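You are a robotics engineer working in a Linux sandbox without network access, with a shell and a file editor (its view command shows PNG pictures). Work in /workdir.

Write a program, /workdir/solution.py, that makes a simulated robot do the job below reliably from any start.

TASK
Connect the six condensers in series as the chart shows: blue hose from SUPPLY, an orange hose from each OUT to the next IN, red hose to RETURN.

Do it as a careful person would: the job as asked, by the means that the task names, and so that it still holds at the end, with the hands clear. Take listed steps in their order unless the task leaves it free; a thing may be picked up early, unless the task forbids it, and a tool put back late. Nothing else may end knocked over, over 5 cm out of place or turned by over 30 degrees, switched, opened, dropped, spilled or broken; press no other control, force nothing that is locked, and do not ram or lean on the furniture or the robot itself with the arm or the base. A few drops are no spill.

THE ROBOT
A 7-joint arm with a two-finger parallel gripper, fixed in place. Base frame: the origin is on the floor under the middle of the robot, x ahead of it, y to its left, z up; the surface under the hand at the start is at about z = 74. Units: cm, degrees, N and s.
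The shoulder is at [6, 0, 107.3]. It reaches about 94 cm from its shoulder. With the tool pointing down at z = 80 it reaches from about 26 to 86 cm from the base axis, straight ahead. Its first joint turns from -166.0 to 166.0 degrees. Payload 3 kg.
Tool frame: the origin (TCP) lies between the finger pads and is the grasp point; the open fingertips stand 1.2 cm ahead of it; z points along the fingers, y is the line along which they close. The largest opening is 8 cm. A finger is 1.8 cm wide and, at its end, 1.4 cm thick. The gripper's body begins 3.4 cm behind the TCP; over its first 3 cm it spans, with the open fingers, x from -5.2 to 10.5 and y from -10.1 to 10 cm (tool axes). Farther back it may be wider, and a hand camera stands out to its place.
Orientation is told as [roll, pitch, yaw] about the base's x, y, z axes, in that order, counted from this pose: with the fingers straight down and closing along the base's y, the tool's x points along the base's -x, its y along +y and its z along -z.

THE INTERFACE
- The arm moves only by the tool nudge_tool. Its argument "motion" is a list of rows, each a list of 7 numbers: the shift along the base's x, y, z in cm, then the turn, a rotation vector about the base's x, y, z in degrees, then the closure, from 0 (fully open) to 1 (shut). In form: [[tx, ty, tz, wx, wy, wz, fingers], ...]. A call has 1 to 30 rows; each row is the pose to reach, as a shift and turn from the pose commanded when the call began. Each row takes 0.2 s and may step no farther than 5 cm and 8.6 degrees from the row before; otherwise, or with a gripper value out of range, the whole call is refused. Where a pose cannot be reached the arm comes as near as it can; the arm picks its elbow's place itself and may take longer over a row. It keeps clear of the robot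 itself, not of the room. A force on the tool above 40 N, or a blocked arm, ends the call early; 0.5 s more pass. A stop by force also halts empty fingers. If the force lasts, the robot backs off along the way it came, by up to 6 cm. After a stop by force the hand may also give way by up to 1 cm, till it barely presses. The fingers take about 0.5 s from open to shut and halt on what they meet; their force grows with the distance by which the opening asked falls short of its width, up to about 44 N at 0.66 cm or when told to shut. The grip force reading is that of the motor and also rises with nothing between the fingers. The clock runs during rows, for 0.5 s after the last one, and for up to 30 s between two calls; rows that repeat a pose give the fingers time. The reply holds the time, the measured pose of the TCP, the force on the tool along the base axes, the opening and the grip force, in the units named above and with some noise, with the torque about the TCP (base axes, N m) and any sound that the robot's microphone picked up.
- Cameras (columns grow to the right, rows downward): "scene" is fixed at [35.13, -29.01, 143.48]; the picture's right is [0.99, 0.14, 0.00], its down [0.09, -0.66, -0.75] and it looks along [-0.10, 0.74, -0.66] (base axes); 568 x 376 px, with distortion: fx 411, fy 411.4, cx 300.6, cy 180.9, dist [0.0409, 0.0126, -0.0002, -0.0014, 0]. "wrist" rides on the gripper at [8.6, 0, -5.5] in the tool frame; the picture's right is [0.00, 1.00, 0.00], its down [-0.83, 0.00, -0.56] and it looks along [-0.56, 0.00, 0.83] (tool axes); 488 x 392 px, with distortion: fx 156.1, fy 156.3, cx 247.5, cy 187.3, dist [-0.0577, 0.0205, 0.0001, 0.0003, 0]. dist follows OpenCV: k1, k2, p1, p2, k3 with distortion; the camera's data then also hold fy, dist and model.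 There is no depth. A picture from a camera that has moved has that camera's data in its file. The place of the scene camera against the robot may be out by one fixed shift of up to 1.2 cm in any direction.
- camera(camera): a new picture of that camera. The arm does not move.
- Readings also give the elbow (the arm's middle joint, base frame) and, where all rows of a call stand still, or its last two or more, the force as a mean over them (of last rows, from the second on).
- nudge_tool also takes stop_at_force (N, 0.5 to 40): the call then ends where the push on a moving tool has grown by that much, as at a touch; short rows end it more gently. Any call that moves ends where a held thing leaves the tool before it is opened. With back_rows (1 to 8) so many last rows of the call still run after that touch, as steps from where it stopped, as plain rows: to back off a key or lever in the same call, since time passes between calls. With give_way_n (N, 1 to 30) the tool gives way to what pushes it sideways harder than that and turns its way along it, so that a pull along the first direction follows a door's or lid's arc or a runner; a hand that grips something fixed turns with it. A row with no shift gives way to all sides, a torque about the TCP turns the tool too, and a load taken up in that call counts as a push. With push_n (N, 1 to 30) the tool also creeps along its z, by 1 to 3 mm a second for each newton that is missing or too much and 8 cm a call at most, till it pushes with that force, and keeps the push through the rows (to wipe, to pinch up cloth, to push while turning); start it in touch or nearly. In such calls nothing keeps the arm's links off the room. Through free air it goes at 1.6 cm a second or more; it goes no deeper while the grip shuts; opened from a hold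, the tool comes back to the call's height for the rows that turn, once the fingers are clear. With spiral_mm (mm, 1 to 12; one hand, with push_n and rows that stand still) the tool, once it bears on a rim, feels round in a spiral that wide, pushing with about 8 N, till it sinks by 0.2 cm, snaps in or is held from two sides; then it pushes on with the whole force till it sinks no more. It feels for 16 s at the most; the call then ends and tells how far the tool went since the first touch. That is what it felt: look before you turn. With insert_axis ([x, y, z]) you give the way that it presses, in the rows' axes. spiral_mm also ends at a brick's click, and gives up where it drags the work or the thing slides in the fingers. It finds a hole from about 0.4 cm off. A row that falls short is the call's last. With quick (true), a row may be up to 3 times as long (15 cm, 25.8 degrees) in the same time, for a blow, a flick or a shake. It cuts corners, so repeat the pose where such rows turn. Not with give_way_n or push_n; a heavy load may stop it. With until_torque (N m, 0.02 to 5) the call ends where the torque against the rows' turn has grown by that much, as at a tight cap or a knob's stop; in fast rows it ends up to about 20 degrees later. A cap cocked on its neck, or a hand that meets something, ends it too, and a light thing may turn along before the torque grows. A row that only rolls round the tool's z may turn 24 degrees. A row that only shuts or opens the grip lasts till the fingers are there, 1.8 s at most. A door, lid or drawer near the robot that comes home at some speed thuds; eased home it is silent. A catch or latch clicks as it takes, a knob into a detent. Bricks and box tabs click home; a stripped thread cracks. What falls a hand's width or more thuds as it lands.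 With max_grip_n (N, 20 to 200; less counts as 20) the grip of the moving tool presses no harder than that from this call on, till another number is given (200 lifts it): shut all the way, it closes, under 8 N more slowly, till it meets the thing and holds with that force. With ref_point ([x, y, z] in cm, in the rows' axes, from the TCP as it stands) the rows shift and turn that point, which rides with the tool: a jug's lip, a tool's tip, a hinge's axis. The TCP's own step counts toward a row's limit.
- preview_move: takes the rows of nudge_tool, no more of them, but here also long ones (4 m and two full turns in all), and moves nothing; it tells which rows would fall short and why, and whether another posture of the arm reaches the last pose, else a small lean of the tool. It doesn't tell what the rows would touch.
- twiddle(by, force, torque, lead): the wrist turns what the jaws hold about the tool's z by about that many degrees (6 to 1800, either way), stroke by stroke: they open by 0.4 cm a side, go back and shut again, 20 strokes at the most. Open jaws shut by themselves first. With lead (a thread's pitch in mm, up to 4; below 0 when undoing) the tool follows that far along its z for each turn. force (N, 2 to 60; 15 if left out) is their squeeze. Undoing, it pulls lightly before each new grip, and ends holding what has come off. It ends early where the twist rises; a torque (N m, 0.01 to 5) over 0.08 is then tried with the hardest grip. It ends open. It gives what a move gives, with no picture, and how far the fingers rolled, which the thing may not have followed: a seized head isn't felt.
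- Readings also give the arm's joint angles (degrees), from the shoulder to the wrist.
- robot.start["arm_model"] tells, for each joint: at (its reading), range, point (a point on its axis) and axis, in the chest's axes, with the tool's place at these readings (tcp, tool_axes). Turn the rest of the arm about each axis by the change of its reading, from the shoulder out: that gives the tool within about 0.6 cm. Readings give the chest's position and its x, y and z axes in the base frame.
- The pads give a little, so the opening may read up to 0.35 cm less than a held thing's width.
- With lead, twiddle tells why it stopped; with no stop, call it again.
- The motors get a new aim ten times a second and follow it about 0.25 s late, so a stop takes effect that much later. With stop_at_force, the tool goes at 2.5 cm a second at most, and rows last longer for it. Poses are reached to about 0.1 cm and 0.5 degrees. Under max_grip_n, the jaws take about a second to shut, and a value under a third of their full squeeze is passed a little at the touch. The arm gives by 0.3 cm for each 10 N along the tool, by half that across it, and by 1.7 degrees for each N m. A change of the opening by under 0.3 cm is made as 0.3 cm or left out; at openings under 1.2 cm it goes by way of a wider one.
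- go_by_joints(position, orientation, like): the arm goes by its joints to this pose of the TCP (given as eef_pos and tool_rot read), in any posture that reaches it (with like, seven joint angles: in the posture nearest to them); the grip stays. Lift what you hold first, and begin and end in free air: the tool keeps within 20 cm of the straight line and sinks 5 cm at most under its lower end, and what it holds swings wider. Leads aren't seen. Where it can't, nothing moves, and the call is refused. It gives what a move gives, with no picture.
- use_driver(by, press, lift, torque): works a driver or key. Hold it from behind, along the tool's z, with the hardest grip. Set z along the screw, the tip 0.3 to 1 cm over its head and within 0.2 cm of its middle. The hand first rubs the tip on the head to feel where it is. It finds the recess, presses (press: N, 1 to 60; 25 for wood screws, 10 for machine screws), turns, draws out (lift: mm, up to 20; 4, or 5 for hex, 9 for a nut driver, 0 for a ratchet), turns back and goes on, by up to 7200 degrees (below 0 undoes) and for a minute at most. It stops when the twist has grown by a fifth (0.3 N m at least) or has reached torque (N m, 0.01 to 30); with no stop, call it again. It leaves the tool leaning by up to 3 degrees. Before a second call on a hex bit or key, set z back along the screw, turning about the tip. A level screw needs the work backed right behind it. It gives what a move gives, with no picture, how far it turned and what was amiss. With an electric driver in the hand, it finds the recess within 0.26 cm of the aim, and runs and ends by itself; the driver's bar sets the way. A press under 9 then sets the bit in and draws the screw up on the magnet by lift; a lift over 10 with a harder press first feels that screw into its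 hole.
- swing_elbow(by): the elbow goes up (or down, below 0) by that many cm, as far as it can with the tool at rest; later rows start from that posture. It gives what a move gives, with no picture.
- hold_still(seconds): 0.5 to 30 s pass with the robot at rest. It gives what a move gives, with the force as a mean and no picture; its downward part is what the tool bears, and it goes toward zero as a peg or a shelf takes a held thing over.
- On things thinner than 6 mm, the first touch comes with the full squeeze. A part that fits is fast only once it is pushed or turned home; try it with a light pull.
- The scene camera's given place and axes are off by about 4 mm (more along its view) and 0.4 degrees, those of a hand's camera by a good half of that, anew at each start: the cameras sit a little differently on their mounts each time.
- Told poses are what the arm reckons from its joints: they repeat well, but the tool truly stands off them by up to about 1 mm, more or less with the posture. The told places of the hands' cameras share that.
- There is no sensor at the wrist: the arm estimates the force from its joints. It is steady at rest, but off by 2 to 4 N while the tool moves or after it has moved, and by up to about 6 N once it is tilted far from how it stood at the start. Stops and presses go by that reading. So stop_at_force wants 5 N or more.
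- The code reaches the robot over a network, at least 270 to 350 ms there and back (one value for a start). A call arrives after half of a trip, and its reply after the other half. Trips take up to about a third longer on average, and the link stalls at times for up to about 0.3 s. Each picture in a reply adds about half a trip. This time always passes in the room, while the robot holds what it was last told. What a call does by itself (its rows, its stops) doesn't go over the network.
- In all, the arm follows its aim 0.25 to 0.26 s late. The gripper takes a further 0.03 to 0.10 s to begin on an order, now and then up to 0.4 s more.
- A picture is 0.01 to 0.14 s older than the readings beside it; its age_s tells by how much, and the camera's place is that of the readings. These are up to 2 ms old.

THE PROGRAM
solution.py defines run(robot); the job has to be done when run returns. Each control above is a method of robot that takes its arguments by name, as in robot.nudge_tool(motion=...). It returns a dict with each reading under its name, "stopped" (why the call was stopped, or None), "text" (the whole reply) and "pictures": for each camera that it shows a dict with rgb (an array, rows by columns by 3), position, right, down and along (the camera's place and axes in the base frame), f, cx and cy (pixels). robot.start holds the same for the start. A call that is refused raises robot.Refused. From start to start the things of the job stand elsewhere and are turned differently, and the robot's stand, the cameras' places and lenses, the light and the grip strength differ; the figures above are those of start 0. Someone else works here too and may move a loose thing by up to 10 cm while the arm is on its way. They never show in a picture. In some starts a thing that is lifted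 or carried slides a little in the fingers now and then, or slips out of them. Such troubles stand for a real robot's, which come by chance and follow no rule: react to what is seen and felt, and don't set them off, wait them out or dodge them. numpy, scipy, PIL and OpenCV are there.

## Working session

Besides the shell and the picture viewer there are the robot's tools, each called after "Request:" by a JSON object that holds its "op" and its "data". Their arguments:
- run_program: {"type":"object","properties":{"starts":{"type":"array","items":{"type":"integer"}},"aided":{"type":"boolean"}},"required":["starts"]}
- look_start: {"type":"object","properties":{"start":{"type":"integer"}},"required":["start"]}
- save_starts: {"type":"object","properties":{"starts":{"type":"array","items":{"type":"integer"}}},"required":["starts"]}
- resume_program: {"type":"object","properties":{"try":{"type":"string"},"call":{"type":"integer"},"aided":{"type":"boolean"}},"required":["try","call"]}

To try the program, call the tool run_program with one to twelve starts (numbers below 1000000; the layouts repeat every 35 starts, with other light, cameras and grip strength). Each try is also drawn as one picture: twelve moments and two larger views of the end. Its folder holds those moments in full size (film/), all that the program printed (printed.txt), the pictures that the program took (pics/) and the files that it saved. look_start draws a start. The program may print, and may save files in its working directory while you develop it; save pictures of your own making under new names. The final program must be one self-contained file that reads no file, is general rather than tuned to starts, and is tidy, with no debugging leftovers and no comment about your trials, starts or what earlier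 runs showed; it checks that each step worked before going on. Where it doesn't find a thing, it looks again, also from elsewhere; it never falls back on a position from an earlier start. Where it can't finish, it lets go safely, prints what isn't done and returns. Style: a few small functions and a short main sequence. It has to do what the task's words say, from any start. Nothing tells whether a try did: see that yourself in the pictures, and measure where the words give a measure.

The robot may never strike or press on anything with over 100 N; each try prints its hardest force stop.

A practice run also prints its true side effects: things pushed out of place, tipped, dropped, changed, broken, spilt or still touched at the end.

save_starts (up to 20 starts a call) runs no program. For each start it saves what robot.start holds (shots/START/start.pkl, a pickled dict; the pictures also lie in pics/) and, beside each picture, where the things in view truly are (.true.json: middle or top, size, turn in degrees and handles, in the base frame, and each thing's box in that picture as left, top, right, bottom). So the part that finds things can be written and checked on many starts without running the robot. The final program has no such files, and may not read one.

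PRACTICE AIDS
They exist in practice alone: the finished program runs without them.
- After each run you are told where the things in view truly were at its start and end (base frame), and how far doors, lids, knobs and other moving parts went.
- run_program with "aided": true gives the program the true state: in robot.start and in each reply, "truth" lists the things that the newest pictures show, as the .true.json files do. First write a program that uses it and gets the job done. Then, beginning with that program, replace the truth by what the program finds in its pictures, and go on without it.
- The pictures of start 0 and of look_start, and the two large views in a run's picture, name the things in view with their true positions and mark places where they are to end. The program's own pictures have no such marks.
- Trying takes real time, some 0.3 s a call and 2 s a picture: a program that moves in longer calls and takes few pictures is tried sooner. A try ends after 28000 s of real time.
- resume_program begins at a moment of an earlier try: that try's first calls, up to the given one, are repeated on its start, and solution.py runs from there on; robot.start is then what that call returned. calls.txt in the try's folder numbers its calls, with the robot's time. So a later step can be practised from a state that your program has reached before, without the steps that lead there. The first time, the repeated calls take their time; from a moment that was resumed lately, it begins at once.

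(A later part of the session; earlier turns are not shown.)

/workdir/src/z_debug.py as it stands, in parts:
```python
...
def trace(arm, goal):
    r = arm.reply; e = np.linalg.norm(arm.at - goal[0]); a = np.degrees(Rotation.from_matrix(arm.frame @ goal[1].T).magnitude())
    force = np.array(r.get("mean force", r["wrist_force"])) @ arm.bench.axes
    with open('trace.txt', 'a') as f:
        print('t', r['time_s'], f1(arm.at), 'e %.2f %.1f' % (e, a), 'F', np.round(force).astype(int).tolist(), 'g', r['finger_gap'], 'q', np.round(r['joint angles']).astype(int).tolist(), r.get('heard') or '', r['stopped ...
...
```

Request:
{"op": "run_program", "data": {"starts": [0,2,4,5,8,9,12,19], "aided": true}}

```text
start 0: the program ran to its end; ended at 717 s after 371 calls; force stops 0; side effects: none; picture: runs/013_start0/film.png
truly, at the start (base frame, cm): blue hose middle [23.0, 48.5, 74.4]; hose coupling middle [15.0, 46.8, 74.6], turned -29.0 degrees; hose coupling middle [18.8, 44.6, 74.6], turned -29.0 degrees; orange hose middle [10.7, 61.5, 74.4]; hose coupling middle [2.4, 63.6, 74.6], turned -52.0 degrees; hose coupling middle [5.2, 60.1, 74.6], turned -51.0 degrees; orange hose middle [15.9, 55.0, 75.7]; hose coupling middle [9.1, 53.0, 74.7], turned -38.0 degrees; hose coupling middle [12.4, 50.3, 74.7], turned -42.0 degrees; orange hose middle [34.9, 26.7, 74.4]; hose coupling middle [30.3, 19.1, 74.6], turned -18.0 degrees; hose coupling middle [32.2, 18.0, 74.6], turned -29.0 degrees; orange hose middle [29.6, 45.9, 78.6]; hose coupling middle [24.3, 41.1, 74.7], turned -33.0 degrees; hose coupling middle [28.1, 38.8, 74.6], turned -33.0 degrees; orange hose middle [48.7, 16.4, 74.4]
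truly, at the end (base frame, cm): blue hose middle [21.5, 60.8, 84.5]; hose coupling middle [16.2, 64.9, 79.8], turned -52.0 degrees; hose coupling middle [19.6, 61.8, 80.0], turned -41.0 degrees; orange hose middle [12.5, 51.4, 75.9]; hose coupling middle [4.1, 50.3, 74.6], turned -31.0 degrees; hose coupling middle [8.1, 47.8, 74.7], turned -26.0 degrees; orange hose middle [16.7, 48.4, 75.6]; hose coupling middle [10.7, 44.7, 74.8], turned -25.0 degrees; hose coupling middle [13.9, 43.4, 74.7], turned -36.0 degrees; orange hose middle [34.9, 26.7, 74.4]; hose coupling middle [30.3, 19.1, 74.6], turned -18.0 degrees; hose coupling middle [32.2, 18.0, 74.6], turned -29.0 degrees; orange hose middle [23.5, 43.1, 77.1]; hose coupling middle [17.9, 36.9, 74.9], turned -32.0 degrees; hose coupling middle [23.1, 35.1, 74.8], turned -28.0 degrees; orange hose middle [48.7, 16.4, 74.4]
not done: first end 2

start 2: the program ran to its end; ended at 335 s after 148 calls; force stops 0; side effects: none; picture: runs/013_start2/film.png
truly, at the start (base frame, cm): blue hose middle [63.6, 31.2, 77.5]; hose coupling middle [57.0, 35.6, 74.7], turned -104.0 degrees; hose coupling middle [55.8, 31.5, 74.7], turned -106.0 degrees; orange hose middle [55.9, 49.8, 74.4]; hose coupling middle [47.2, 52.9, 74.6], turned -96.0 degrees; hose coupling middle [46.7, 48.6, 74.6], turned -96.0 degrees; orange hose middle [52.0, 35.9, 74.4]; hose coupling middle [44.0, 33.9, 74.6], turned -81.0 degrees; hose coupling middle [44.8, 29.6, 74.6], turned -80.0 degrees; orange hose middle [58.8, 7.5, 74.4]; hose coupling middle [49.9, 9.4, 74.6], turned -73.0 degrees; hose coupling middle [51.1, 5.2, 74.6], turned -73.0 degrees; orange hose middle [63.9, 26.9, 78.1]; hose coupling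 middle [56.5, 26.2, 74.6], turned -72.0 degrees; hose coupling middle [57.9, 22.0, 74.6], turned -72.0 degrees; orange hose middle [53.8, 0.1, 74.4]
truly, at the end (base frame, cm): blue hose middle [58.2, 41.4, 76.0]; hose coupling middle [51.3, 35.4, 75.0], turned 112.0 degrees; hose coupling middle [49.3, 43.5, 75.0], turned 90.0 degrees; orange hose middle [55.9, 49.8, 74.4]; hose coupling middle [47.2, 52.9, 74.7], turned -96.0 degrees; hose coupling middle [46.7, 48.6, 74.7], turned -96.0 degrees; orange hose middle [52.0, 35.6, 74.4]; hose coupling middle [43.9, 34.0, 74.7], turned -82.0 degrees; hose coupling middle [44.5, 29.6, 74.7], turned -83.0 degrees; orange hose middle [58.8, 7.5, 74.4]; hose coupling middle [49.9, 9.4, 74.6], turned -73.0 degrees; hose coupling middle [51.1, 5.2, 74.6], turned -73.0 degrees; orange hose middle [62.6, 29.1, 77.1]; hose coupling middle [55.2, 26.4, 74.8], turned -55.0 degrees; hose coupling middle [57.8, 22.2, 74.8], turned -54.0 degrees; orange hose middle [53.8, 0.1, 74.4]
not done: first end 0

start 4: the program ran to its end; ended at 385 s after 196 calls; force stops 0; side effects: none; picture: runs/013_start4/film.png
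truly, at the start (base frame, cm): blue hose middle [58.3, 14.6, 74.4]; hose coupling middle [49.1, 15.5, 74.6], turned -81.0 degrees; hose coupling middle [49.8, 11.2, 74.6], turned -82.0 degrees; orange hose middle [69.4, 21.9, 76.7]; hose coupling middle [66.6, 30.2, 74.6], turned -127.0 degrees; hose coupling middle [64.1, 27.0, 74.7], turned -128.0 degrees; orange hose middle [59.2, 25.6, 74.4]; hose coupling middle [50.6, 29.9, 74.6], turned -89.0 degrees; hose coupling middle [50.7, 25.5, 74.6], turned -89.0 degrees; orange hose middle [68.6, -15.5, 74.7]; hose coupling middle [64.6, -10.3, 74.6], turned -106.0 degrees; hose coupling middle [63.4, -14.6, 74.6], turned -106.0 degrees; orange hose middle [68.5, 6.7, 76.4]; hose coupling middle [61.6, 8.3, 74.6], turned -84.0 degrees; hose coupling middle [62.0, 3.8, 74.7], turned -84.0 degrees; orange hose middle [64.1, -27.3, 74.4]
truly, at the end (base frame, cm): blue hose middle [61.1, 11.3, 74.8]; hose coupling middle [53.1, 14.6, 74.8], turned 55.0 degrees; hose coupling middle [52.4, 12.8, 74.7], turned 91.0 degrees; orange hose middle [60.3, -18.0, 75.8]; hose coupling middle [53.6, -11.7, 75.3], turned -8.0 degrees; hose coupling middle [57.5, -10.7, 74.9], turned 5.0 degrees; orange hose middle [59.2, 25.5, 74.4]; hose coupling middle [50.7, 29.8, 74.7], turned -90.0 degrees; hose coupling middle [50.7, 25.5, 74.7], turned -89.0 degrees; orange hose middle [68.4, -15.6, 74.7]; hose coupling middle [64.6, -10.3, 74.7], turned -107.0 degrees; hose coupling middle [62.9, -15.3, 74.7], turned -99.0 degrees; orange hose middle [65.6, -3.8, 75.8]; hose coupling middle [66.3, 3.3, 74.8], turned -155.0 degrees; hose coupling middle [64.7, 3.5, 74.8], turned 173.0 degrees; orange hose middle [64.1, -27.3, 74.4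]
not done: first end 0

start 5: the program ran to its end; ended at 398 s after 195 calls; force stops 0; side effects: none; picture: runs/013_start5/film.png
truly, at the start (base frame, cm): blue hose middle [57.3, 31.3, 74.4]; hose coupling middle [48.9, 35.1, 74.6], turned -100.0 degrees; hose coupling middle [48.1, 30.8, 74.6], turned -100.0 degrees; orange hose middle [54.1, 53.0, 74.4]; hose coupling middle [45.0, 52.0, 74.6], turned -70.0 degrees; hose coupling middle [46.5, 47.8, 74.6], turned -70.0 degrees; orange hose middle [61.7, 43.1, 75.2]; hose coupling middle [56.0, 45.5, 74.6], turned -76.0 degrees; hose coupling middle [56.9, 41.3, 74.6], turned -77.0 degrees; orange hose middle [56.1, 7.3, 74.4]; hose coupling middle [47.0, 8.7, 74.6], turned -85.0 degrees; hose coupling middle [47.4, 4.3, 74.6], turned -85.0 degrees; orange hose middle [60.5, 12.0, 76.5]; hose coupling middle [53.3, 15.0, 74.7], turned -96.0 degrees; hose coupling middle [52.8, 10.6, 74.7], turned -95.0 degrees; orange hose middle [53.5, -2.7, 74.4]
truly, at the end (base frame, cm): blue hose middle [57.6, 31.0, 75.3]; hose coupling middle [48.4, 33.1, 74.7], turned -88.0 degrees; hose coupling middle [49.2, 26.6, 74.7], turned -76.0 degrees; orange hose middle [54.1, 53.0, 74.4]; hose coupling middle [45.0, 52.0, 74.6], turned -70.0 degrees; hose coupling middle [46.5, 47.8, 74.6], turned -70.0 degrees; orange hose middle [56.9, 42.1, 75.2]; hose coupling middle [52.7, 46.4, 74.7], turned -99.0 degrees; hose coupling middle [51.3, 42.3, 74.7], turned -98.0 degrees; orange hose middle [56.1, 7.3, 74.4]; hose coupling middle [47.0, 8.7, 74.6], turned -85.0 degrees; hose coupling middle [47.4, 4.3, 74.6], turned -85.0 degrees; orange hose middle [60.5, 12.0, 76.5]; hose coupling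 middle [53.3, 15.0, 74.7], turned -96.0 degrees; hose coupling middle [52.8, 10.6, 74.7], turned -95.0 degrees; orange hose middle [53.5, -2.7, 74.4]
not done: first end 0

start 8: the program ran to its end; ended at 386 s after 229 calls; force stops 0; side effects: none; picture: runs/013_start8/film.png
truly, at the start (base frame, cm): blue hose middle [68.5, 23.7, 74.4]; hose coupling middle [59.5, 25.5, 74.6], turned -87.0 degrees; hose coupling middle [59.7, 21.1, 74.6], turned -87.0 degrees; orange hose middle [64.4, 37.1, 74.4]; hose coupling middle [57.6, 42.0, 74.6], turned -127.0 degrees; hose coupling middle [54.9, 38.5, 74.6], turned -127.0 degrees; orange hose middle [72.7, 31.1, 75.8]; hose coupling middle [69.3, 33.5, 74.6], turned -102.0 degrees; hose coupling middle [68.3, 29.3, 74.6], turned -102.0 degrees; orange hose middle [71.8, -2.7, 74.4]; hose coupling middle [65.7, 1.0, 74.6], turned -102.0 degrees; hose coupling middle [64.8, -3.2, 74.6], turned -103.0 degrees; orange hose middle [71.1, 13.3, 76.5]; hose coupling middle [62.8, 16.5, 74.6], turned -94.0 degrees; hose coupling middle [62.5, 12.1, 74.6], turned -94.0 degrees; orange hose middle [72.2, -14.4, 74.7]
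truly, at the end (base frame, cm): blue hose middle [70.6, 26.1, 76.9]; hose coupling middle [79.0, 27.2, 79.7], turned -90.0 degrees; hose coupling middle [78.9, 25.2, 79.9], turned -78.0 degrees; orange hose middle [64.4, 37.1, 74.4]; hose coupling middle [57.6, 42.0, 74.6], turned -127.0 degrees; hose coupling middle [54.9, 38.5, 74.7], turned -127.0 degrees; orange hose middle [72.8, 31.2, 75.8]; hose coupling middle [69.3, 33.5, 74.6], turned -102.0 degrees; hose coupling middle [68.3, 29.3, 74.7], turned -101.0 degrees; orange hose middle [71.8, -2.7, 74.4]; hose coupling middle [65.7, 1.0, 74.6], turned -102.0 degrees; hose coupling middle [64.8, -3.2, 74.6], turned -103.0 degrees; orange hose middle [71.1, 13.3, 76.5]; hose coupling middle [62.8, 16.5, 74.6], turned -94.0 degrees; hose coupling middle [62.5, 12.1, 74.6], turned -94.0 degrees; orange hose middle [72.2, -14.4, 74.7]
not done: second end 0

start 9: the program ran to its end; ended at 504 s after 291 calls; force stops 0; side effects: none; picture: runs/013_start9/film.png
truly, at the start (base frame, cm): blue hose middle [32.1, 56.4, 74.4]; hose coupling middle [23.8, 52.4, 74.6], turned -50.0 degrees; hose coupling middle [26.6, 49.0, 74.6], turned -50.0 degrees; orange hose middle [18.6, 69.0, 74.4]; hose coupling middle [10.2, 65.2, 74.6], turned -52.0 degrees; hose coupling middle [12.9, 61.7, 74.6], turned -52.0 degrees; orange hose middle [29.9, 64.5, 74.4]; hose coupling middle [27.3, 65.4, 74.7], turned -82.0 degrees; hose coupling middle [27.9, 61.0, 74.6], turned -81.0 degrees; orange hose middle [52.0, 39.4, 74.4]; hose coupling middle [43.9, 35.6, 74.6], turned -53.0 degrees; hose coupling middle [46.5, 32.1, 74.6], turned -53.0 degrees; orange hose middle [41.2, 56.8, 78.0]; hose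 coupling middle [38.0, 50.6, 74.7], turned -19.0 degrees; hose coupling middle [42.0, 49.1, 74.6], turned -21.0 degrees; orange hose middle [62.2, 32.1, 74.4]
truly, at the end (base frame, cm): blue hose middle [32.3, 71.8, 89.2]; hose coupling middle [30.7, 72.9, 79.8], turned -53.0 degrees; hose coupling middle [33.7, 68.3, 80.7], turned -47.0 degrees; orange hose middle [18.6, 69.0, 74.4]; hose coupling middle [10.2, 65.2, 74.6], turned -52.0 degrees; hose coupling middle [12.9, 61.7, 74.6], turned -52.0 degrees; orange hose middle [29.9, 64.5, 74.4]; hose coupling middle [27.3, 65.4, 74.7], turned -82.0 degrees; hose coupling middle [27.9, 61.0, 74.6], turned -81.0 degrees; orange hose middle [52.0, 39.4, 74.4]; hose coupling middle [43.9, 35.6, 74.6], turned -53.0 degrees; hose coupling middle [46.5, 32.1, 74.6], turned -53.0 degrees; orange hose middle [41.2, 56.9, 77.9]; hose coupling middle [38.0, 50.6, 74.7], turned -18.0 degrees; hose coupling middle [42.0, 49.1, 74.7], turned -21.0 degrees; orange hose middle [62.2, 32.1, 74.4]
not done: second end 0

start 12: the program ran to its end; ended at 390 s after 182 calls; force stops 0; side effects: none; picture: runs/013_start12/film.png
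truly, at the start (base frame, cm): blue hose middle [48.7, 39.9, 74.6]; hose coupling middle [44.0, 34.6, 74.6], turned -23.0 degrees; hose coupling middle [47.8, 32.8, 74.6], turned -25.0 degrees; orange hose middle [36.3, 45.0, 74.4]; hose coupling middle [27.0, 44.9, 74.6], turned -75.0 degrees; hose coupling middle [28.2, 40.5, 74.6], turned -75.0 degrees; orange hose middle [42.7, 45.3, 76.6]; hose coupling middle [34.2, 43.4, 74.6], turned -59.0 degrees; hose coupling middle [36.6, 39.5, 74.6], turned -59.0 degrees; orange hose middle [67.2, 18.9, 74.4]; hose coupling middle [59.5, 17.6, 74.6], turned -65.0 degrees; hose coupling middle [61.2, 13.7, 74.6], turned -66.0 degrees; orange hose middle [52.1, 31.6, 74.4]; hose coupling middle [43.7, 27.2, 74.6], turned -32.0 degrees; hose coupling middle [47.4, 24.9, 74.6], turned -32.0 degrees; orange hose middle [73.8, 11.5, 74.7]
truly, at the end (base frame, cm): blue hose middle [47.7, 51.8, 85.1]; hose coupling middle [46.7, 52.0, 80.0], turned -46.0 degrees; hose coupling middle [45.8, 54.5, 79.9], turned -38.0 degrees; orange hose middle [35.8, 44.6, 74.4]; hose coupling middle [26.7, 45.0, 74.6], turned -77.0 degrees; hose coupling middle [27.4, 40.3, 74.7], turned -76.0 degrees; orange hose middle [42.1, 48.9, 76.7]; hose coupling middle [35.1, 54.0, 74.8], turned 41.0 degrees; hose coupling middle [39.9, 57.3, 75.0], turned 45.0 degrees; orange hose middle [67.2, 18.9, 74.4]; hose coupling middle [59.5, 17.6, 74.6], turned -65.0 degrees; hose coupling middle [61.2, 13.7, 74.6], turned -66.0 degrees; orange hose middle [52.1, 31.6, 74.4]; hose coupling middle [43.7, 27.2, 74.7], turned -32.0 degrees; hose coupling middle [47.4, 24.9, 74.7], turned -32.0 degrees; orange hose middle [73.8, 11.5, 74.7]
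not done: second end 0

start 19: the program ran to its end; ended at 464 s after 233 calls; force stops 0; side effects: none; picture: runs/013_start19/film.png
truly, at the start (base frame, cm): blue hose middle [19.3, 57.0, 74.7]; hose coupling middle [10.4, 57.4, 74.6], turned -77.0 degrees; hose coupling middle [10.6, 53.9, 74.7], turned -82.0 degrees; orange hose middle [9.5, 78.0, 74.4]; hose coupling middle [0.4, 79.9, 74.6], turned -61.0 degrees; hose coupling middle [2.5, 76.1, 74.6], turned -61.0 degrees; orange hose middle [15.9, 70.7, 76.3]; hose coupling middle [8.7, 66.1, 74.7], turned -47.0 degrees; hose coupling middle [11.8, 62.8, 74.7], turned -47.0 degrees; orange hose middle [44.2, 42.8, 76.4]; hose coupling middle [35.5, 41.4, 74.6], turned -66.0 degrees; hose coupling middle [37.3, 37.4, 74.6], turned -66.0 degrees; orange hose middle [18.3, 61.1, 75.3]; hose coupling middle [19.1, 51.9, 74.8], turned 21.0 degrees; hose coupling middle [24.1, 53.7, 74.7], turned 24.0 degrees; orange hose middle [53.1, 35.0, 74.4]
truly, at the end (base frame, cm): blue hose middle [26.6, 57.6, 75.5]; hose coupling middle [18.5, 52.6, 74.8], turned -42.0 degrees; hose coupling middle [24.2, 48.2, 74.7], turned -28.0 degrees; orange hose middle [9.5, 78.0, 74.4]; hose coupling middle [0.4, 79.9, 74.6], turned -61.0 degrees; hose coupling middle [2.5, 76.1, 74.6], turned -61.0 degrees; orange hose middle [11.0, 68.3, 75.6]; hose coupling middle [2.7, 64.1, 74.7], turned -52.0 degrees; hose coupling middle [8.4, 59.4, 74.7], turned -39.0 degrees; orange hose middle [44.2, 42.8, 76.4]; hose coupling middle [35.5, 41.4, 74.6], turned -66.0 degrees; hose coupling middle [37.3, 37.4, 74.6], turned -66.0 degrees; orange hose middle [20.8, 62.9, 74.4]; hose coupling middle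 [24.3, 53.8, 74.7], turned 36.0 degrees; hose coupling middle [29.3, 58.6, 74.7], turned 47.0 degrees; orange hose middle [53.1, 35.0, 74.4]
not done: first end 0
```

```bash
cd /workdir; cat > tr.sh <<'E'
# usage: tr.sh run start from to
sed -e 's/ q \[[^]]*\]//; s/, /,/g' runs/$1_start$2/trace.txt | grep -v '^# found\|^# pair' | awk -v a=${3:-0} -v b=${4:-9999} '/^t /{t=$2} t>=a&&t<=b' | cut -c1-170
E
grep -h 'refused\|calib' runs/013*/trace.txt | cut -c1-150; sh tr.sh 013 5 75 160
```

```text
# calib [4, 8, 7, 6] [16.317, 64.823, 78.933, -43.982, 0.07, 0.164, 0.124, 0.006, -0.046, 0.05] rms 0.161
# calib [6, 9, 8, 7] [46.511, 51.966, 78.932, -46.324, -0.065, 0.248, 0.339, 0.232, 0.166, -0.138] rms 0.095
# calib [4, 9, 9, 7] [16.876, 81.303, 78.846, -44.756, -0.013, -0.05, 0.67, 0.086, -0.382, 0.069] rms 0.113
# calib [6, 8, 6, 4] [69.663, 45.983, 78.864, -91.606, -0.058, -0.003, -0.214, 0.086, -0.159, -0.143] rms 0.129
# calib [6, 9, 5, 7] [74.157, 25.165, 78.9, -89.062, 0.064, 0.271, 0.127, 0.064, -0.104, -0.034] rms 0.12
# calib [4, 8, 9, 7] [67.194, 48.203, 78.877, -88.314, 0.071, 0.151, 0.585, 0.139, 0.006, 0.171] rms 0.091
# calib [6, 7, 8, 7] [79.494, 35.433, 78.914, -90.709, 0.251, -0.025, -0.183, 0.187, 0.119, -0.251] rms 0.168
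# calib [6, 8, 6, 3] [30.8, 72.732, 78.987, -42.586, -0.095, 0.016, -0.171, 0.157, -0.057, -0.248] rms 0.103
t 90.7 [6.26,-10.12,4.44] e 0.11 0.2 F [-1,-1,1] g 2.57  
t 92.3 [6.4,-10.12,-1.58] e 0.06 0.2 F [1,1,2] g 2.57  
t 93.4 [6.32,-10.23,-1.45] e 0.13 0.2 F [1,1,2] g 2.57  
t 94.5 [6.37,-10.13,-1.61] e 0.07 0.3 F [-1,2,-1] g 2.57  
t 95.7 [6.39,-10.12,-1.61] e 0.08 0.3 F [0,2,-1] g 2.57  
t 97.1 [6.32,-10.17,-2.88] e 0.09 0.1 F [-1,2,0] g 2.57  
t 99.9 [6.36,-10.19,-3.64] e 0.41 0.1 F [-3,-1,4] g 2.57  stopped in row 10: the force on the tool changed by as much as was asked; the commanded pose now lies on the row
# touch 0.09
t 101.1 [6.36,-10.16,-3.52] e 0.04 0.0 F [-2,1,2] g 2.57  
t 102.4 [6.37,-10.16,-3.53] e 0.01 0.0 F [-2,2,2] g 1.17  
t 104.6 [6.02,-16.49,-1.04] e 0.03 0.5 F [-1,1,0] g 1.17  
t 106.5 [6.0,-16.53,-3.43] e 0.03 0.1 F [-1,1,0] g 1.17  
t 108.1 [6.0,-16.54,-3.42] e 0.01 0.0 F [-1,1,1] g 2.16  
t 109.7 [6.0,-16.57,-0.47] e 0.06 0.0 F [0,0,1] g 2.16  
t 112.4 [-5.06,-13.98,13.08] e 0.10 0.4 F [-1,2,2] g 1.25  
t 113.6 [-4.95,-13.99,12.97] e 0.06 0.4 F [-2,2,0] g 1.25  
# pic 13 wall 210
t 116.0 [6.94,-17.02,12.98] e 0.06 0.4 F [0,1,3] g 1.25  
# pic 14 wall 213
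t 118.3 [19.04,-14.04,13.06] e 0.08 0.2 F [-1,3,0] g 1.25  
# pic 15 wall 217
t 120.7 [31.01,-16.96,12.89] e 0.11 0.2 F [0,1,2] g 1.25  
# pic 16 wall 220
t 123.0 [43.01,-14.0,13.03] e 0.03 0.3 F [-2,1,0] g 1.25  
# pic 17 wall 223
t 125.4 [54.95,-17.01,13.04] e 0.07 0.4 F [-1,-1,1] g 1.25  
# pic 18 wall 227
# choices [(0.7,True,[12.0,-19.0,-4.0])] leaning 0
# grasp 0.2 [12.51,-18.08,-3.25] [-0.13,-0.63,-0.77] [0.0,0.0,-1.0] 2.6 True
t 144.9 [12.52,-18.05,3.67] e 0.08 0.3 F [-1,1,2] g 2.97  
t 147.6 [12.52,-18.11,-0.18] e 0.08 0.3 F [-3,3,3] g 2.97  
# pic 19 wall 271
# close [12.42,-18.52,-4.15] [-0.2,-0.98,0.0] -> [12.39,-18.57,-4.15] [-0.2,-0.98,0.0] 0.77
t 149.4 [12.5,-18.12,-1.5] e 0.05 0.4 F [-1,3,3] g 2.55  
t 150.9 [12.51,-18.07,-2.62] e 0.07 0.1 F [-1,2,3] g 2.55  
t 154.0 [12.42,-18.14,-3.36] e 0.40 0.1 F [-1,4,4] g 2.55  stopped in row 11: the force on the tool changed by as much as was asked; the commanded pose now lies on the ro
# touch 0.1
t 155.2 [12.45,-18.15,-3.25] e 0.03 0.1 F [-1,3,2] g 2.55  
t 156.7 [12.46,-18.15,-3.26] e 0.01 0.1 F [-1,3,2] g 1.14  
# held [-0.25,-0.02,0.96] [0.76,0.0,0.65]
t 158.5 [12.45,-18.19,4.76] e 0.05 0.1 F [-2,2,3] g 1.14  
```

```bash
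cd /workdir && cat src/a_core.py src/b_arm.py
```

```text
"""Connect six condensers in series: blue hose, five orange hoses, red hose."""
from collections import namedtuple
from itertools import combinations, product

import cv2
import numpy as np
from scipy.optimize import least_squares
from scipy.spatial import cKDTree
from scipy.spatial.transform import Rotation

UP = np.array([0.0, 0.0, 1.0])
TOOL_DOWN = np.diag([-1.0, 1.0, -1.0])
TABLE = 74.0
PORT_HEIGHT = 4.8
PORTS = np.array([0] + [4.7 + 7 * k + d for k in range(6) for d in (0, 3.2)] + [47.6])
HOSE_LENGTH, STEP = 29.6, 0.78
LYING = 0.65 - PORT_HEIGHT
MANIFOLD = np.array([[-3, -3.1, -PORT_HEIGHT], [50.7, 2, 0]])
# Boxes that the hand keeps out of: manifold, table, base plate, condenser rack, chart, the neighbours' things.
SOLIDS = np.array([MANIFOLD, [[-99, -99, -99], [99, 99, -PORT_HEIGHT]], [[-3.5, -4.5, -9], [51.2, 12, -2.8]],
                   [[-3, 6, -9], [51, 14, 9.8]], [[-9, 16, -9], [60, 40, 35]],
                   [[-99, -24, -9], [-13.5, 0, -0.6]], [[-99, -30, -9], [-21, 40, 6]], [[73, -12, -9], [99, 40, 12]]])
ORANGE, RED, BLUE, WHITE, CLEAR = range(5)
HUES = {ORANGE: (61, 17), RED: (4, 22), BLUE: (-124, 18)}

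# Points on a coupling: distance from the sleeve's middle toward the tip, radius, degrees from the camera's side.
FACES = np.array([(s, 0.65, a) for s in (-0.75, 0, 0.75) for a in (-42, 0, 42)] + [(-1.55, 0.42, 0), (-2.3, 0.3, 0), (-2.8, 0, 0)])
SIDES = np.array([(s, r, a) for s, r in ((-0.8, 0.65), (-0.3, 0.65), (0.3, 0.65), (0.8, 0.65), (-1.55, 0.42), (1.6, 0.22), (-2.3, 0.3))
                  for a in (-90, 90)])
RIMS = np.array([(s, 0.65, a) for s in (1.1, -1.1) for a in (-50, 50)] + [(-1.9, 0.3, 0)])
CUE_WEIGHTS = np.r_[[1] * 9, 2, 2, 1.5, [1] * 8, [0.5] * 6, [1.5] * 5]

Coupling = namedtuple("Coupling", "colour centre axis score")
Hose = namedtuple("Hose", "colour ends line")
Grasp = namedtuple("Grasp", "cost point frame way opening on_table")


def unit(v):
    v = np.asarray(v, float)
    return v / np.maximum(np.linalg.norm(v, axis=-1, keepdims=True), 1e-9)


def ramp(x, zero, one):
    return np.clip((x - zero) / (one - zero), 0, 1)


def turn(axis, degrees):
    return Rotation.from_rotvec(unit(axis) * degrees, degrees=True).as_matrix()


def angle(a, b):
    return np.degrees(np.arccos(np.clip(np.sum(unit(a) * unit(b), -1), -1, 1)))


class Bench:
    """The manifold's frame: x along the ports from SUPPLY, y toward the condensers, z up from their faces."""

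    def __init__(self, origin, yaw):
        self.origin, self.yaw, self.axes = np.array(origin, float), yaw, turn(UP, yaw)

    def to_base(self, points):
        return np.asarray(points) @ self.axes.T + self.origin

    def from_base(self, points):
        return (np.asarray(points) - self.origin) @ self.axes


class View:
    """A picture with its camera; `mount` corrects the told place, `bench` sets the frame."""

    def __init__(self, picture, bench=None, mount=np.zeros(6)):
        self.picture = picture
        self.log = np.log(picture["rgb"].astype(np.float32) + 10)
        tint = self.log[:300] - self.log[:300].mean(2, keepdims=True)
        self.log -= np.median(tint.reshape(-1, 3), 0)
        self.place(bench, mount)
        r, g, b = cv2.split(cv2.GaussianBlur(self.log, (0, 0), 0.5))
        hue, strength = np.degrees(np.arctan2(g - b, r - g)), np.hypot(g - b, r - g)
        paints = [ramp(strength, 0.2, 0.55) * ramp(abs(hue - mid), span, span - 7) for mid, span in HUES.values()]
        white = ramp(strength, 0.35, 0.15) * ramp(g - np.median(g[:300]), -0.7, -0.1)
        self.paint = np.dstack(paints + [white, np.ones_like(g)]).astype(np.float32)

    def hide_hand(self, at, frame, gap):
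        """Mark the part of the picture that the gripper covers."""
        clear = np.ones(self.log.shape[:2], np.uint8)
        parts = [[(x, y, z) for x in (-3, 2.7) for y in (-10, -5, 0, 5, 10) for z in (-3.4, -4)]]
        for side in (-1, 1):
            parts.append([(x, side * (gap / 2 + y), z) for x in (-1.05, 1.05)
                          for y, z in ((-0.1, 1.3), (1.5, 1.3), (0.3, -3.4), (2.9, -2), (2.9, -3.4))])
        for part in parts:
            cv2.fillConvexPoly(clear, cv2.convexHull(self.pixels(at + np.array(part) @ frame.T).astype(np.int32)), 0)
        self.paint *= clear[..., None]
        return self

    def place(self, bench, mount):
        told = np.array([self.picture[k] for k in ("right", "down", "along")], float)
        self.axes = Rotation.from_rotvec(mount[3:], degrees=True).as_matrix() @ told
        self.eye = self.picture["position"] + mount[:3] @ told
        if bench is not None:
            self.axes, self.eye = self.axes @ bench.axes, bench.from_base(self.eye)
        return self

    def pixels(self, points):
        p = self.picture
        k1, k2, p1, p2, k3 = p.get("dist", np.zeros(5))
        c = ((points - self.eye) @ self.axes.T).astype(points.dtype)
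        depth = np.maximum(c[..., 2], 0.3 * np.hypot(c[..., 0], c[..., 1]) + 1e-6)
        x, y = c[..., 0] / depth, c[..., 1] / depth
        r = x * x + y * y
        gain = 1 + r * (k1 + r * (k2 + r * k3))
        return np.stack([p["f"] * (x * gain + 2 * p1 * x * y + p2 * (r + 2 * x * x)) + p["cx"],
                         p.get("fy", p["f"]) * (y * gain + p1 * (r + 2 * y * y) + 2 * p2 * x * y) + p["cy"]], -1)

    def sample(self, image, points):
        """The image's values where the points show; zero outside the picture."""
        at = self.pixels(points).astype(np.float32).reshape(-1, 2)
        rows = np.pad(at, ((0, 1024 - len(at) % 1024), (0, 0))).reshape(-1, 1024, 2)
        got = cv2.remap(image, rows, None, cv2.INTER_LINEAR)
        return got.reshape(-1, *image.shape[2:])[:len(at)].reshape(*points.shape[:-1], *image.shape[2:])


def plane(xs, ys, z):
    x, y = np.meshgrid(xs, ys)
    return np.dstack([x, y, np.full(x.shape, float(z))])


def find_manifold(pictures):
    """Rough frame of the blue bar with its seven red ports, or None."""
    cells = np.arange(-100, 100, 0.4)
    top = plane(cells, cells, TABLE + PORT_HEIGHT)
    blue = red = 0
    for view in map(View, pictures):
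        r, g, b = cv2.split(view.log)
        bluish = view.sample(np.clip((b - r) / 0.5, 0, 1), top)
        warm = view.sample(r - g, top)
        spots = cv2.GaussianBlur(warm, (0, 0), 1.2) - cv2.GaussianBlur(warm, (0, 0), 4)
        blue, red = np.maximum(blue, bluish), red + np.clip(spots / 0.3, -1, 1) * cv2.blur(bluish, (11, 11))
    x, y = np.meshgrid(*[np.arange(-75, 76) * 0.4] * 2)
    best = (0.0, None)
    for yaw in np.arange(-180, 180, 1.5):
        along, back = turn(UP, yaw).T[:2]
        u, n = x * along[0] + y * along[1], x * back[0] + y * back[1]
        bar = (abs(u) < 26.8) & (abs(n + 0.6) < 2.5)
        rim = (abs(u) < 30) & (abs(n + 0.6) < 7) & ~bar
        dots = np.hypot(abs(u[..., None] + PORTS[-1] / 2 - PORTS[[2, 4, 6, 8, 10, 12, 13]]).min(-1), n) < 0.6
        score = np.maximum(cv2.filter2D(blue, -1, bar / bar.sum() - rim / rim.sum()), 0)
        score *= cv2.filter2D(red, -1, dots / dots.sum()) * (top @ back > 30) * (np.hypot(*top.T[:2]).T < 95)
        at = np.unravel_index(score.argmax(), score.shape)
        if score[at] > best[0]:
            best = (score[at], Bench(top[at] - PORTS[-1] / 2 * along, yaw))
    note('manifold score', best[0])  # DEBUG
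    return best[1] if best[0] > 0.05 else None


def spot_port(view, port, reach):
    """The pixel at which a port's ring shows, sought within `reach` of its expected place, or None."""
    step = 0.05
    ring = np.hypot(*np.meshgrid(*[np.arange(-27, 28) * step] * 2))
    pattern = (ring < 1.06) * (1.0 if port % 2 == 0 and port or port == 13 else 0.6)
    pattern[(ring > 0.92) & (ring < 1.06)], pattern[ring < 0.28] = 1.1, 0
    cells = np.arange(-27 - int(reach / step), 28 + int(reach / step)) * step
    patch = view.sample(view.picture["rgb"][..., 0].astype(np.float32), plane(PORTS[port] + cells, cells, 0))
    match = cv2.matchTemplate(patch, cv2.GaussianBlur(pattern.astype(np.float32), (0, 0), 1.6), cv2.TM_CCOEFF_NORMED)
    i, j = np.unravel_index(match.argmax(), match.shape)
    if match[i, j] < 0.8 or patch.min() == 0 or not (0 < i < len(match) - 1 and 0 < j < len(match) - 1):
        return None
    peak = [(m[0] - m[2]) / (2 * (m[0] - 2 * m[1] + m[2]) - 1e-9) for m in (match[i, j - 1:j + 2], match[i - 1:i + 2, j])]
    return view.pixels(np.array([PORTS[port] + cells[j + 27] + peak[0] * step, cells[i + 27] + peak[1] * step, 0]))


def calibrate(views, bench):
    """Fit the manifold's frame and the wrist camera's true mount to the port rings in all views."""
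    x = np.r_[bench.origin, bench.yaw, np.zeros(6)]
    for reach in (1.5, 0.6, 0.3):
        seen = []
        for view in views:
            view.place(Bench(x[:3], x[3]), x[4:])
            spots = {k: spot_port(view, k, reach) for k in range(14) if np.linalg.norm([PORTS[k], 0, 0] - view.eye) < 30}
            spots = {k: s for k, s in spots.items() if s is not None}
            if spots:
                seen.append((view, np.outer(PORTS[list(spots)], [1, 0, 0]), np.array(list(spots.values()))))
        if sum(len(s[1]) for s in seen) < 2 * len(views):
            return None

        def misfit(x):
            errors = [(v.place(Bench(x[:3], x[3]), x[4:]).pixels(p) - s).ravel() for v, p, s in seen]
            return np.concatenate(errors + [x[4:] / 0.25 * 0.3])

        x = least_squares(misfit, x, loss="soft_l1", f_scale=0.5).x
    note('calib', [len(s[1]) for s in seen], x.round(3).tolist(), 'rms', np.sqrt(np.mean(misfit(x)[:-6] ** 2)).round(3))  # DEBUG
    return Bench(x[:3], x[3]), x[4:]


def hand_frame(pitch, yaw=0.0):
    """Tool axes in the bench frame, camera on the robot's side; pitch > 0 points the fingers away from the robot."""
    return turn(UP, yaw) @ turn([1, 0, 0], pitch) @ np.array([[0.0, -1, 0], [-1, 0, 0], [0, 0, -1]])


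class Arm:
    """The robot, driven in the bench frame."""

    def __init__(self, robot, bench):
        self.robot, self.bench, self.mount, self.reply = robot, bench, np.zeros(6), robot.start
        self.opening = robot.start["finger_gap"]

    @property
    def at(self):
        return self.bench.from_base(self.reply["eef_pos"])

    @property
    def frame(self):
        return self.bench.axes.T @ Rotation.from_euler("xyz", self.reply["tool_rot"], degrees=True).as_matrix() @ TOOL_DOWN

    @property
    def gap(self):
        return self.reply["finger_gap"]

    def rows(self, start, poses):
        grip = float(np.clip(1 - self.opening / 8, 0, 1))
        return [[*map(float, self.bench.axes @ (p - start[0])),
                 *map(float, self.bench.axes @ Rotation.from_matrix(r @ start[1].T).as_rotvec(degrees=True)), grip] for p, r in poses]

    def go(self, *stops, opening=None, step=3.5, rest=0, **options):
        """Move through stops, each a point or a (point, frame) pair; True if nothing stopped the move."""
        self.opening = self.opening if opening is None else opening
        path = [(self.at, self.frame)]
        for stop in stops or [self.at]:
            (p0, r0), (p1, r1) = path[-1], stop if isinstance(stop, tuple) else (stop, path[-1][1])
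            spin = Rotation.from_matrix(r1 @ r0.T).as_rotvec()
            count = int(max(np.linalg.norm(p1 - p0) / step, np.degrees(np.linalg.norm(spin)) / 7.5)) + 1
            path += [(p0 + (p1 - p0) * s, Rotation.from_rotvec(spin * s).as_matrix() @ r0)
                     for s in np.arange(1, count + 1) / count]
        path += path[-1:] * rest
        for first in range(0, len(path) - 1, 30):
            self.reply = self.robot.nudge_tool(motion=self.rows(path[first], path[first + 1:first + 31]), **options)
            trace(self, path[-1])  # DEBUG
            if self.reply["stopped"]:
                return False
        return True

    def settle(self, point, frame, **options):
        """Go to a pose and correct till it is reached closely."""
        for _ in range(4):
            if not self.go((point, frame), **options):
                return False
            if np.linalg.norm(self.at - point) < 0.06:
                break
        return np.linalg.norm(self.at - point) < 0.25

    def reaches(self, *poses):
        reply = self.robot.preview_move(motion=self.rows((self.at, self.frame), poses))
        note('short', reply['text'][:150]) if "would fall short" in reply else None  # DEBUG
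        return "would fall short" not in reply

    def travel(self, point, frame, **options):
        """Go to a pose by way of the free air in front of the manifold."""
        point = np.array(point, float)
        lane = [np.array([p[0], min(p[1], -13), max(p[2], 12)]) for p in (self.at, point)]
        if np.linalg.norm(point - self.at) < 12 and angle(frame[:, 2], self.frame[:, 2]) < 40:
            return self.go((point, frame), **options)
        return self.go(lane[0], (lane[1], frame), point, **options)

    def lower_elbow(self):
        """Swing the elbow out to the side, where the wrist can tilt far enough over the near ports."""
        point = self.bench.to_base([24, -14, 16])
        bearing = np.degrees(np.arctan2(point[1], point[0] - 6))
        side = 1 if bearing < 30 else -1
        self.travel([24, -14, 16], hand_frame(0))
        turned = Rotation.from_matrix(self.bench.axes @ hand_frame(0) @ TOOL_DOWN).as_euler("xyz", degrees=True)
        for share in (0.5, 1.0):
            swing = side * share
            like = [bearing + 85 * swing, 62 * share, -85 * swing, 125, 68 * swing, 70, bearing - self.bench.yaw - 90 - 42 * swing]
            try:
                self.reply = self.robot.go_by_joints(position=point.tolist(), orientation=turned.tolist(), like=like)
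            except self.robot.Refused as e:
                note('refused', e)  # DEBUG
                continue
            trace(self, (self.at, self.frame))  # DEBUG

    def look(self, hide_hand=True):
        shot = self.robot.camera(camera="wrist")
        keep(self, shot)  # DEBUG
        view = View(shot["pictures"]["wrist"], self.bench, self.mount)
        return view.hide_hand(self.at, self.frame, self.gap) if hide_hand else view

    def look_from(self, point, frame, **options):
        self.go((np.array(point, float), frame), rest=1, **options)
        return self.look()
```

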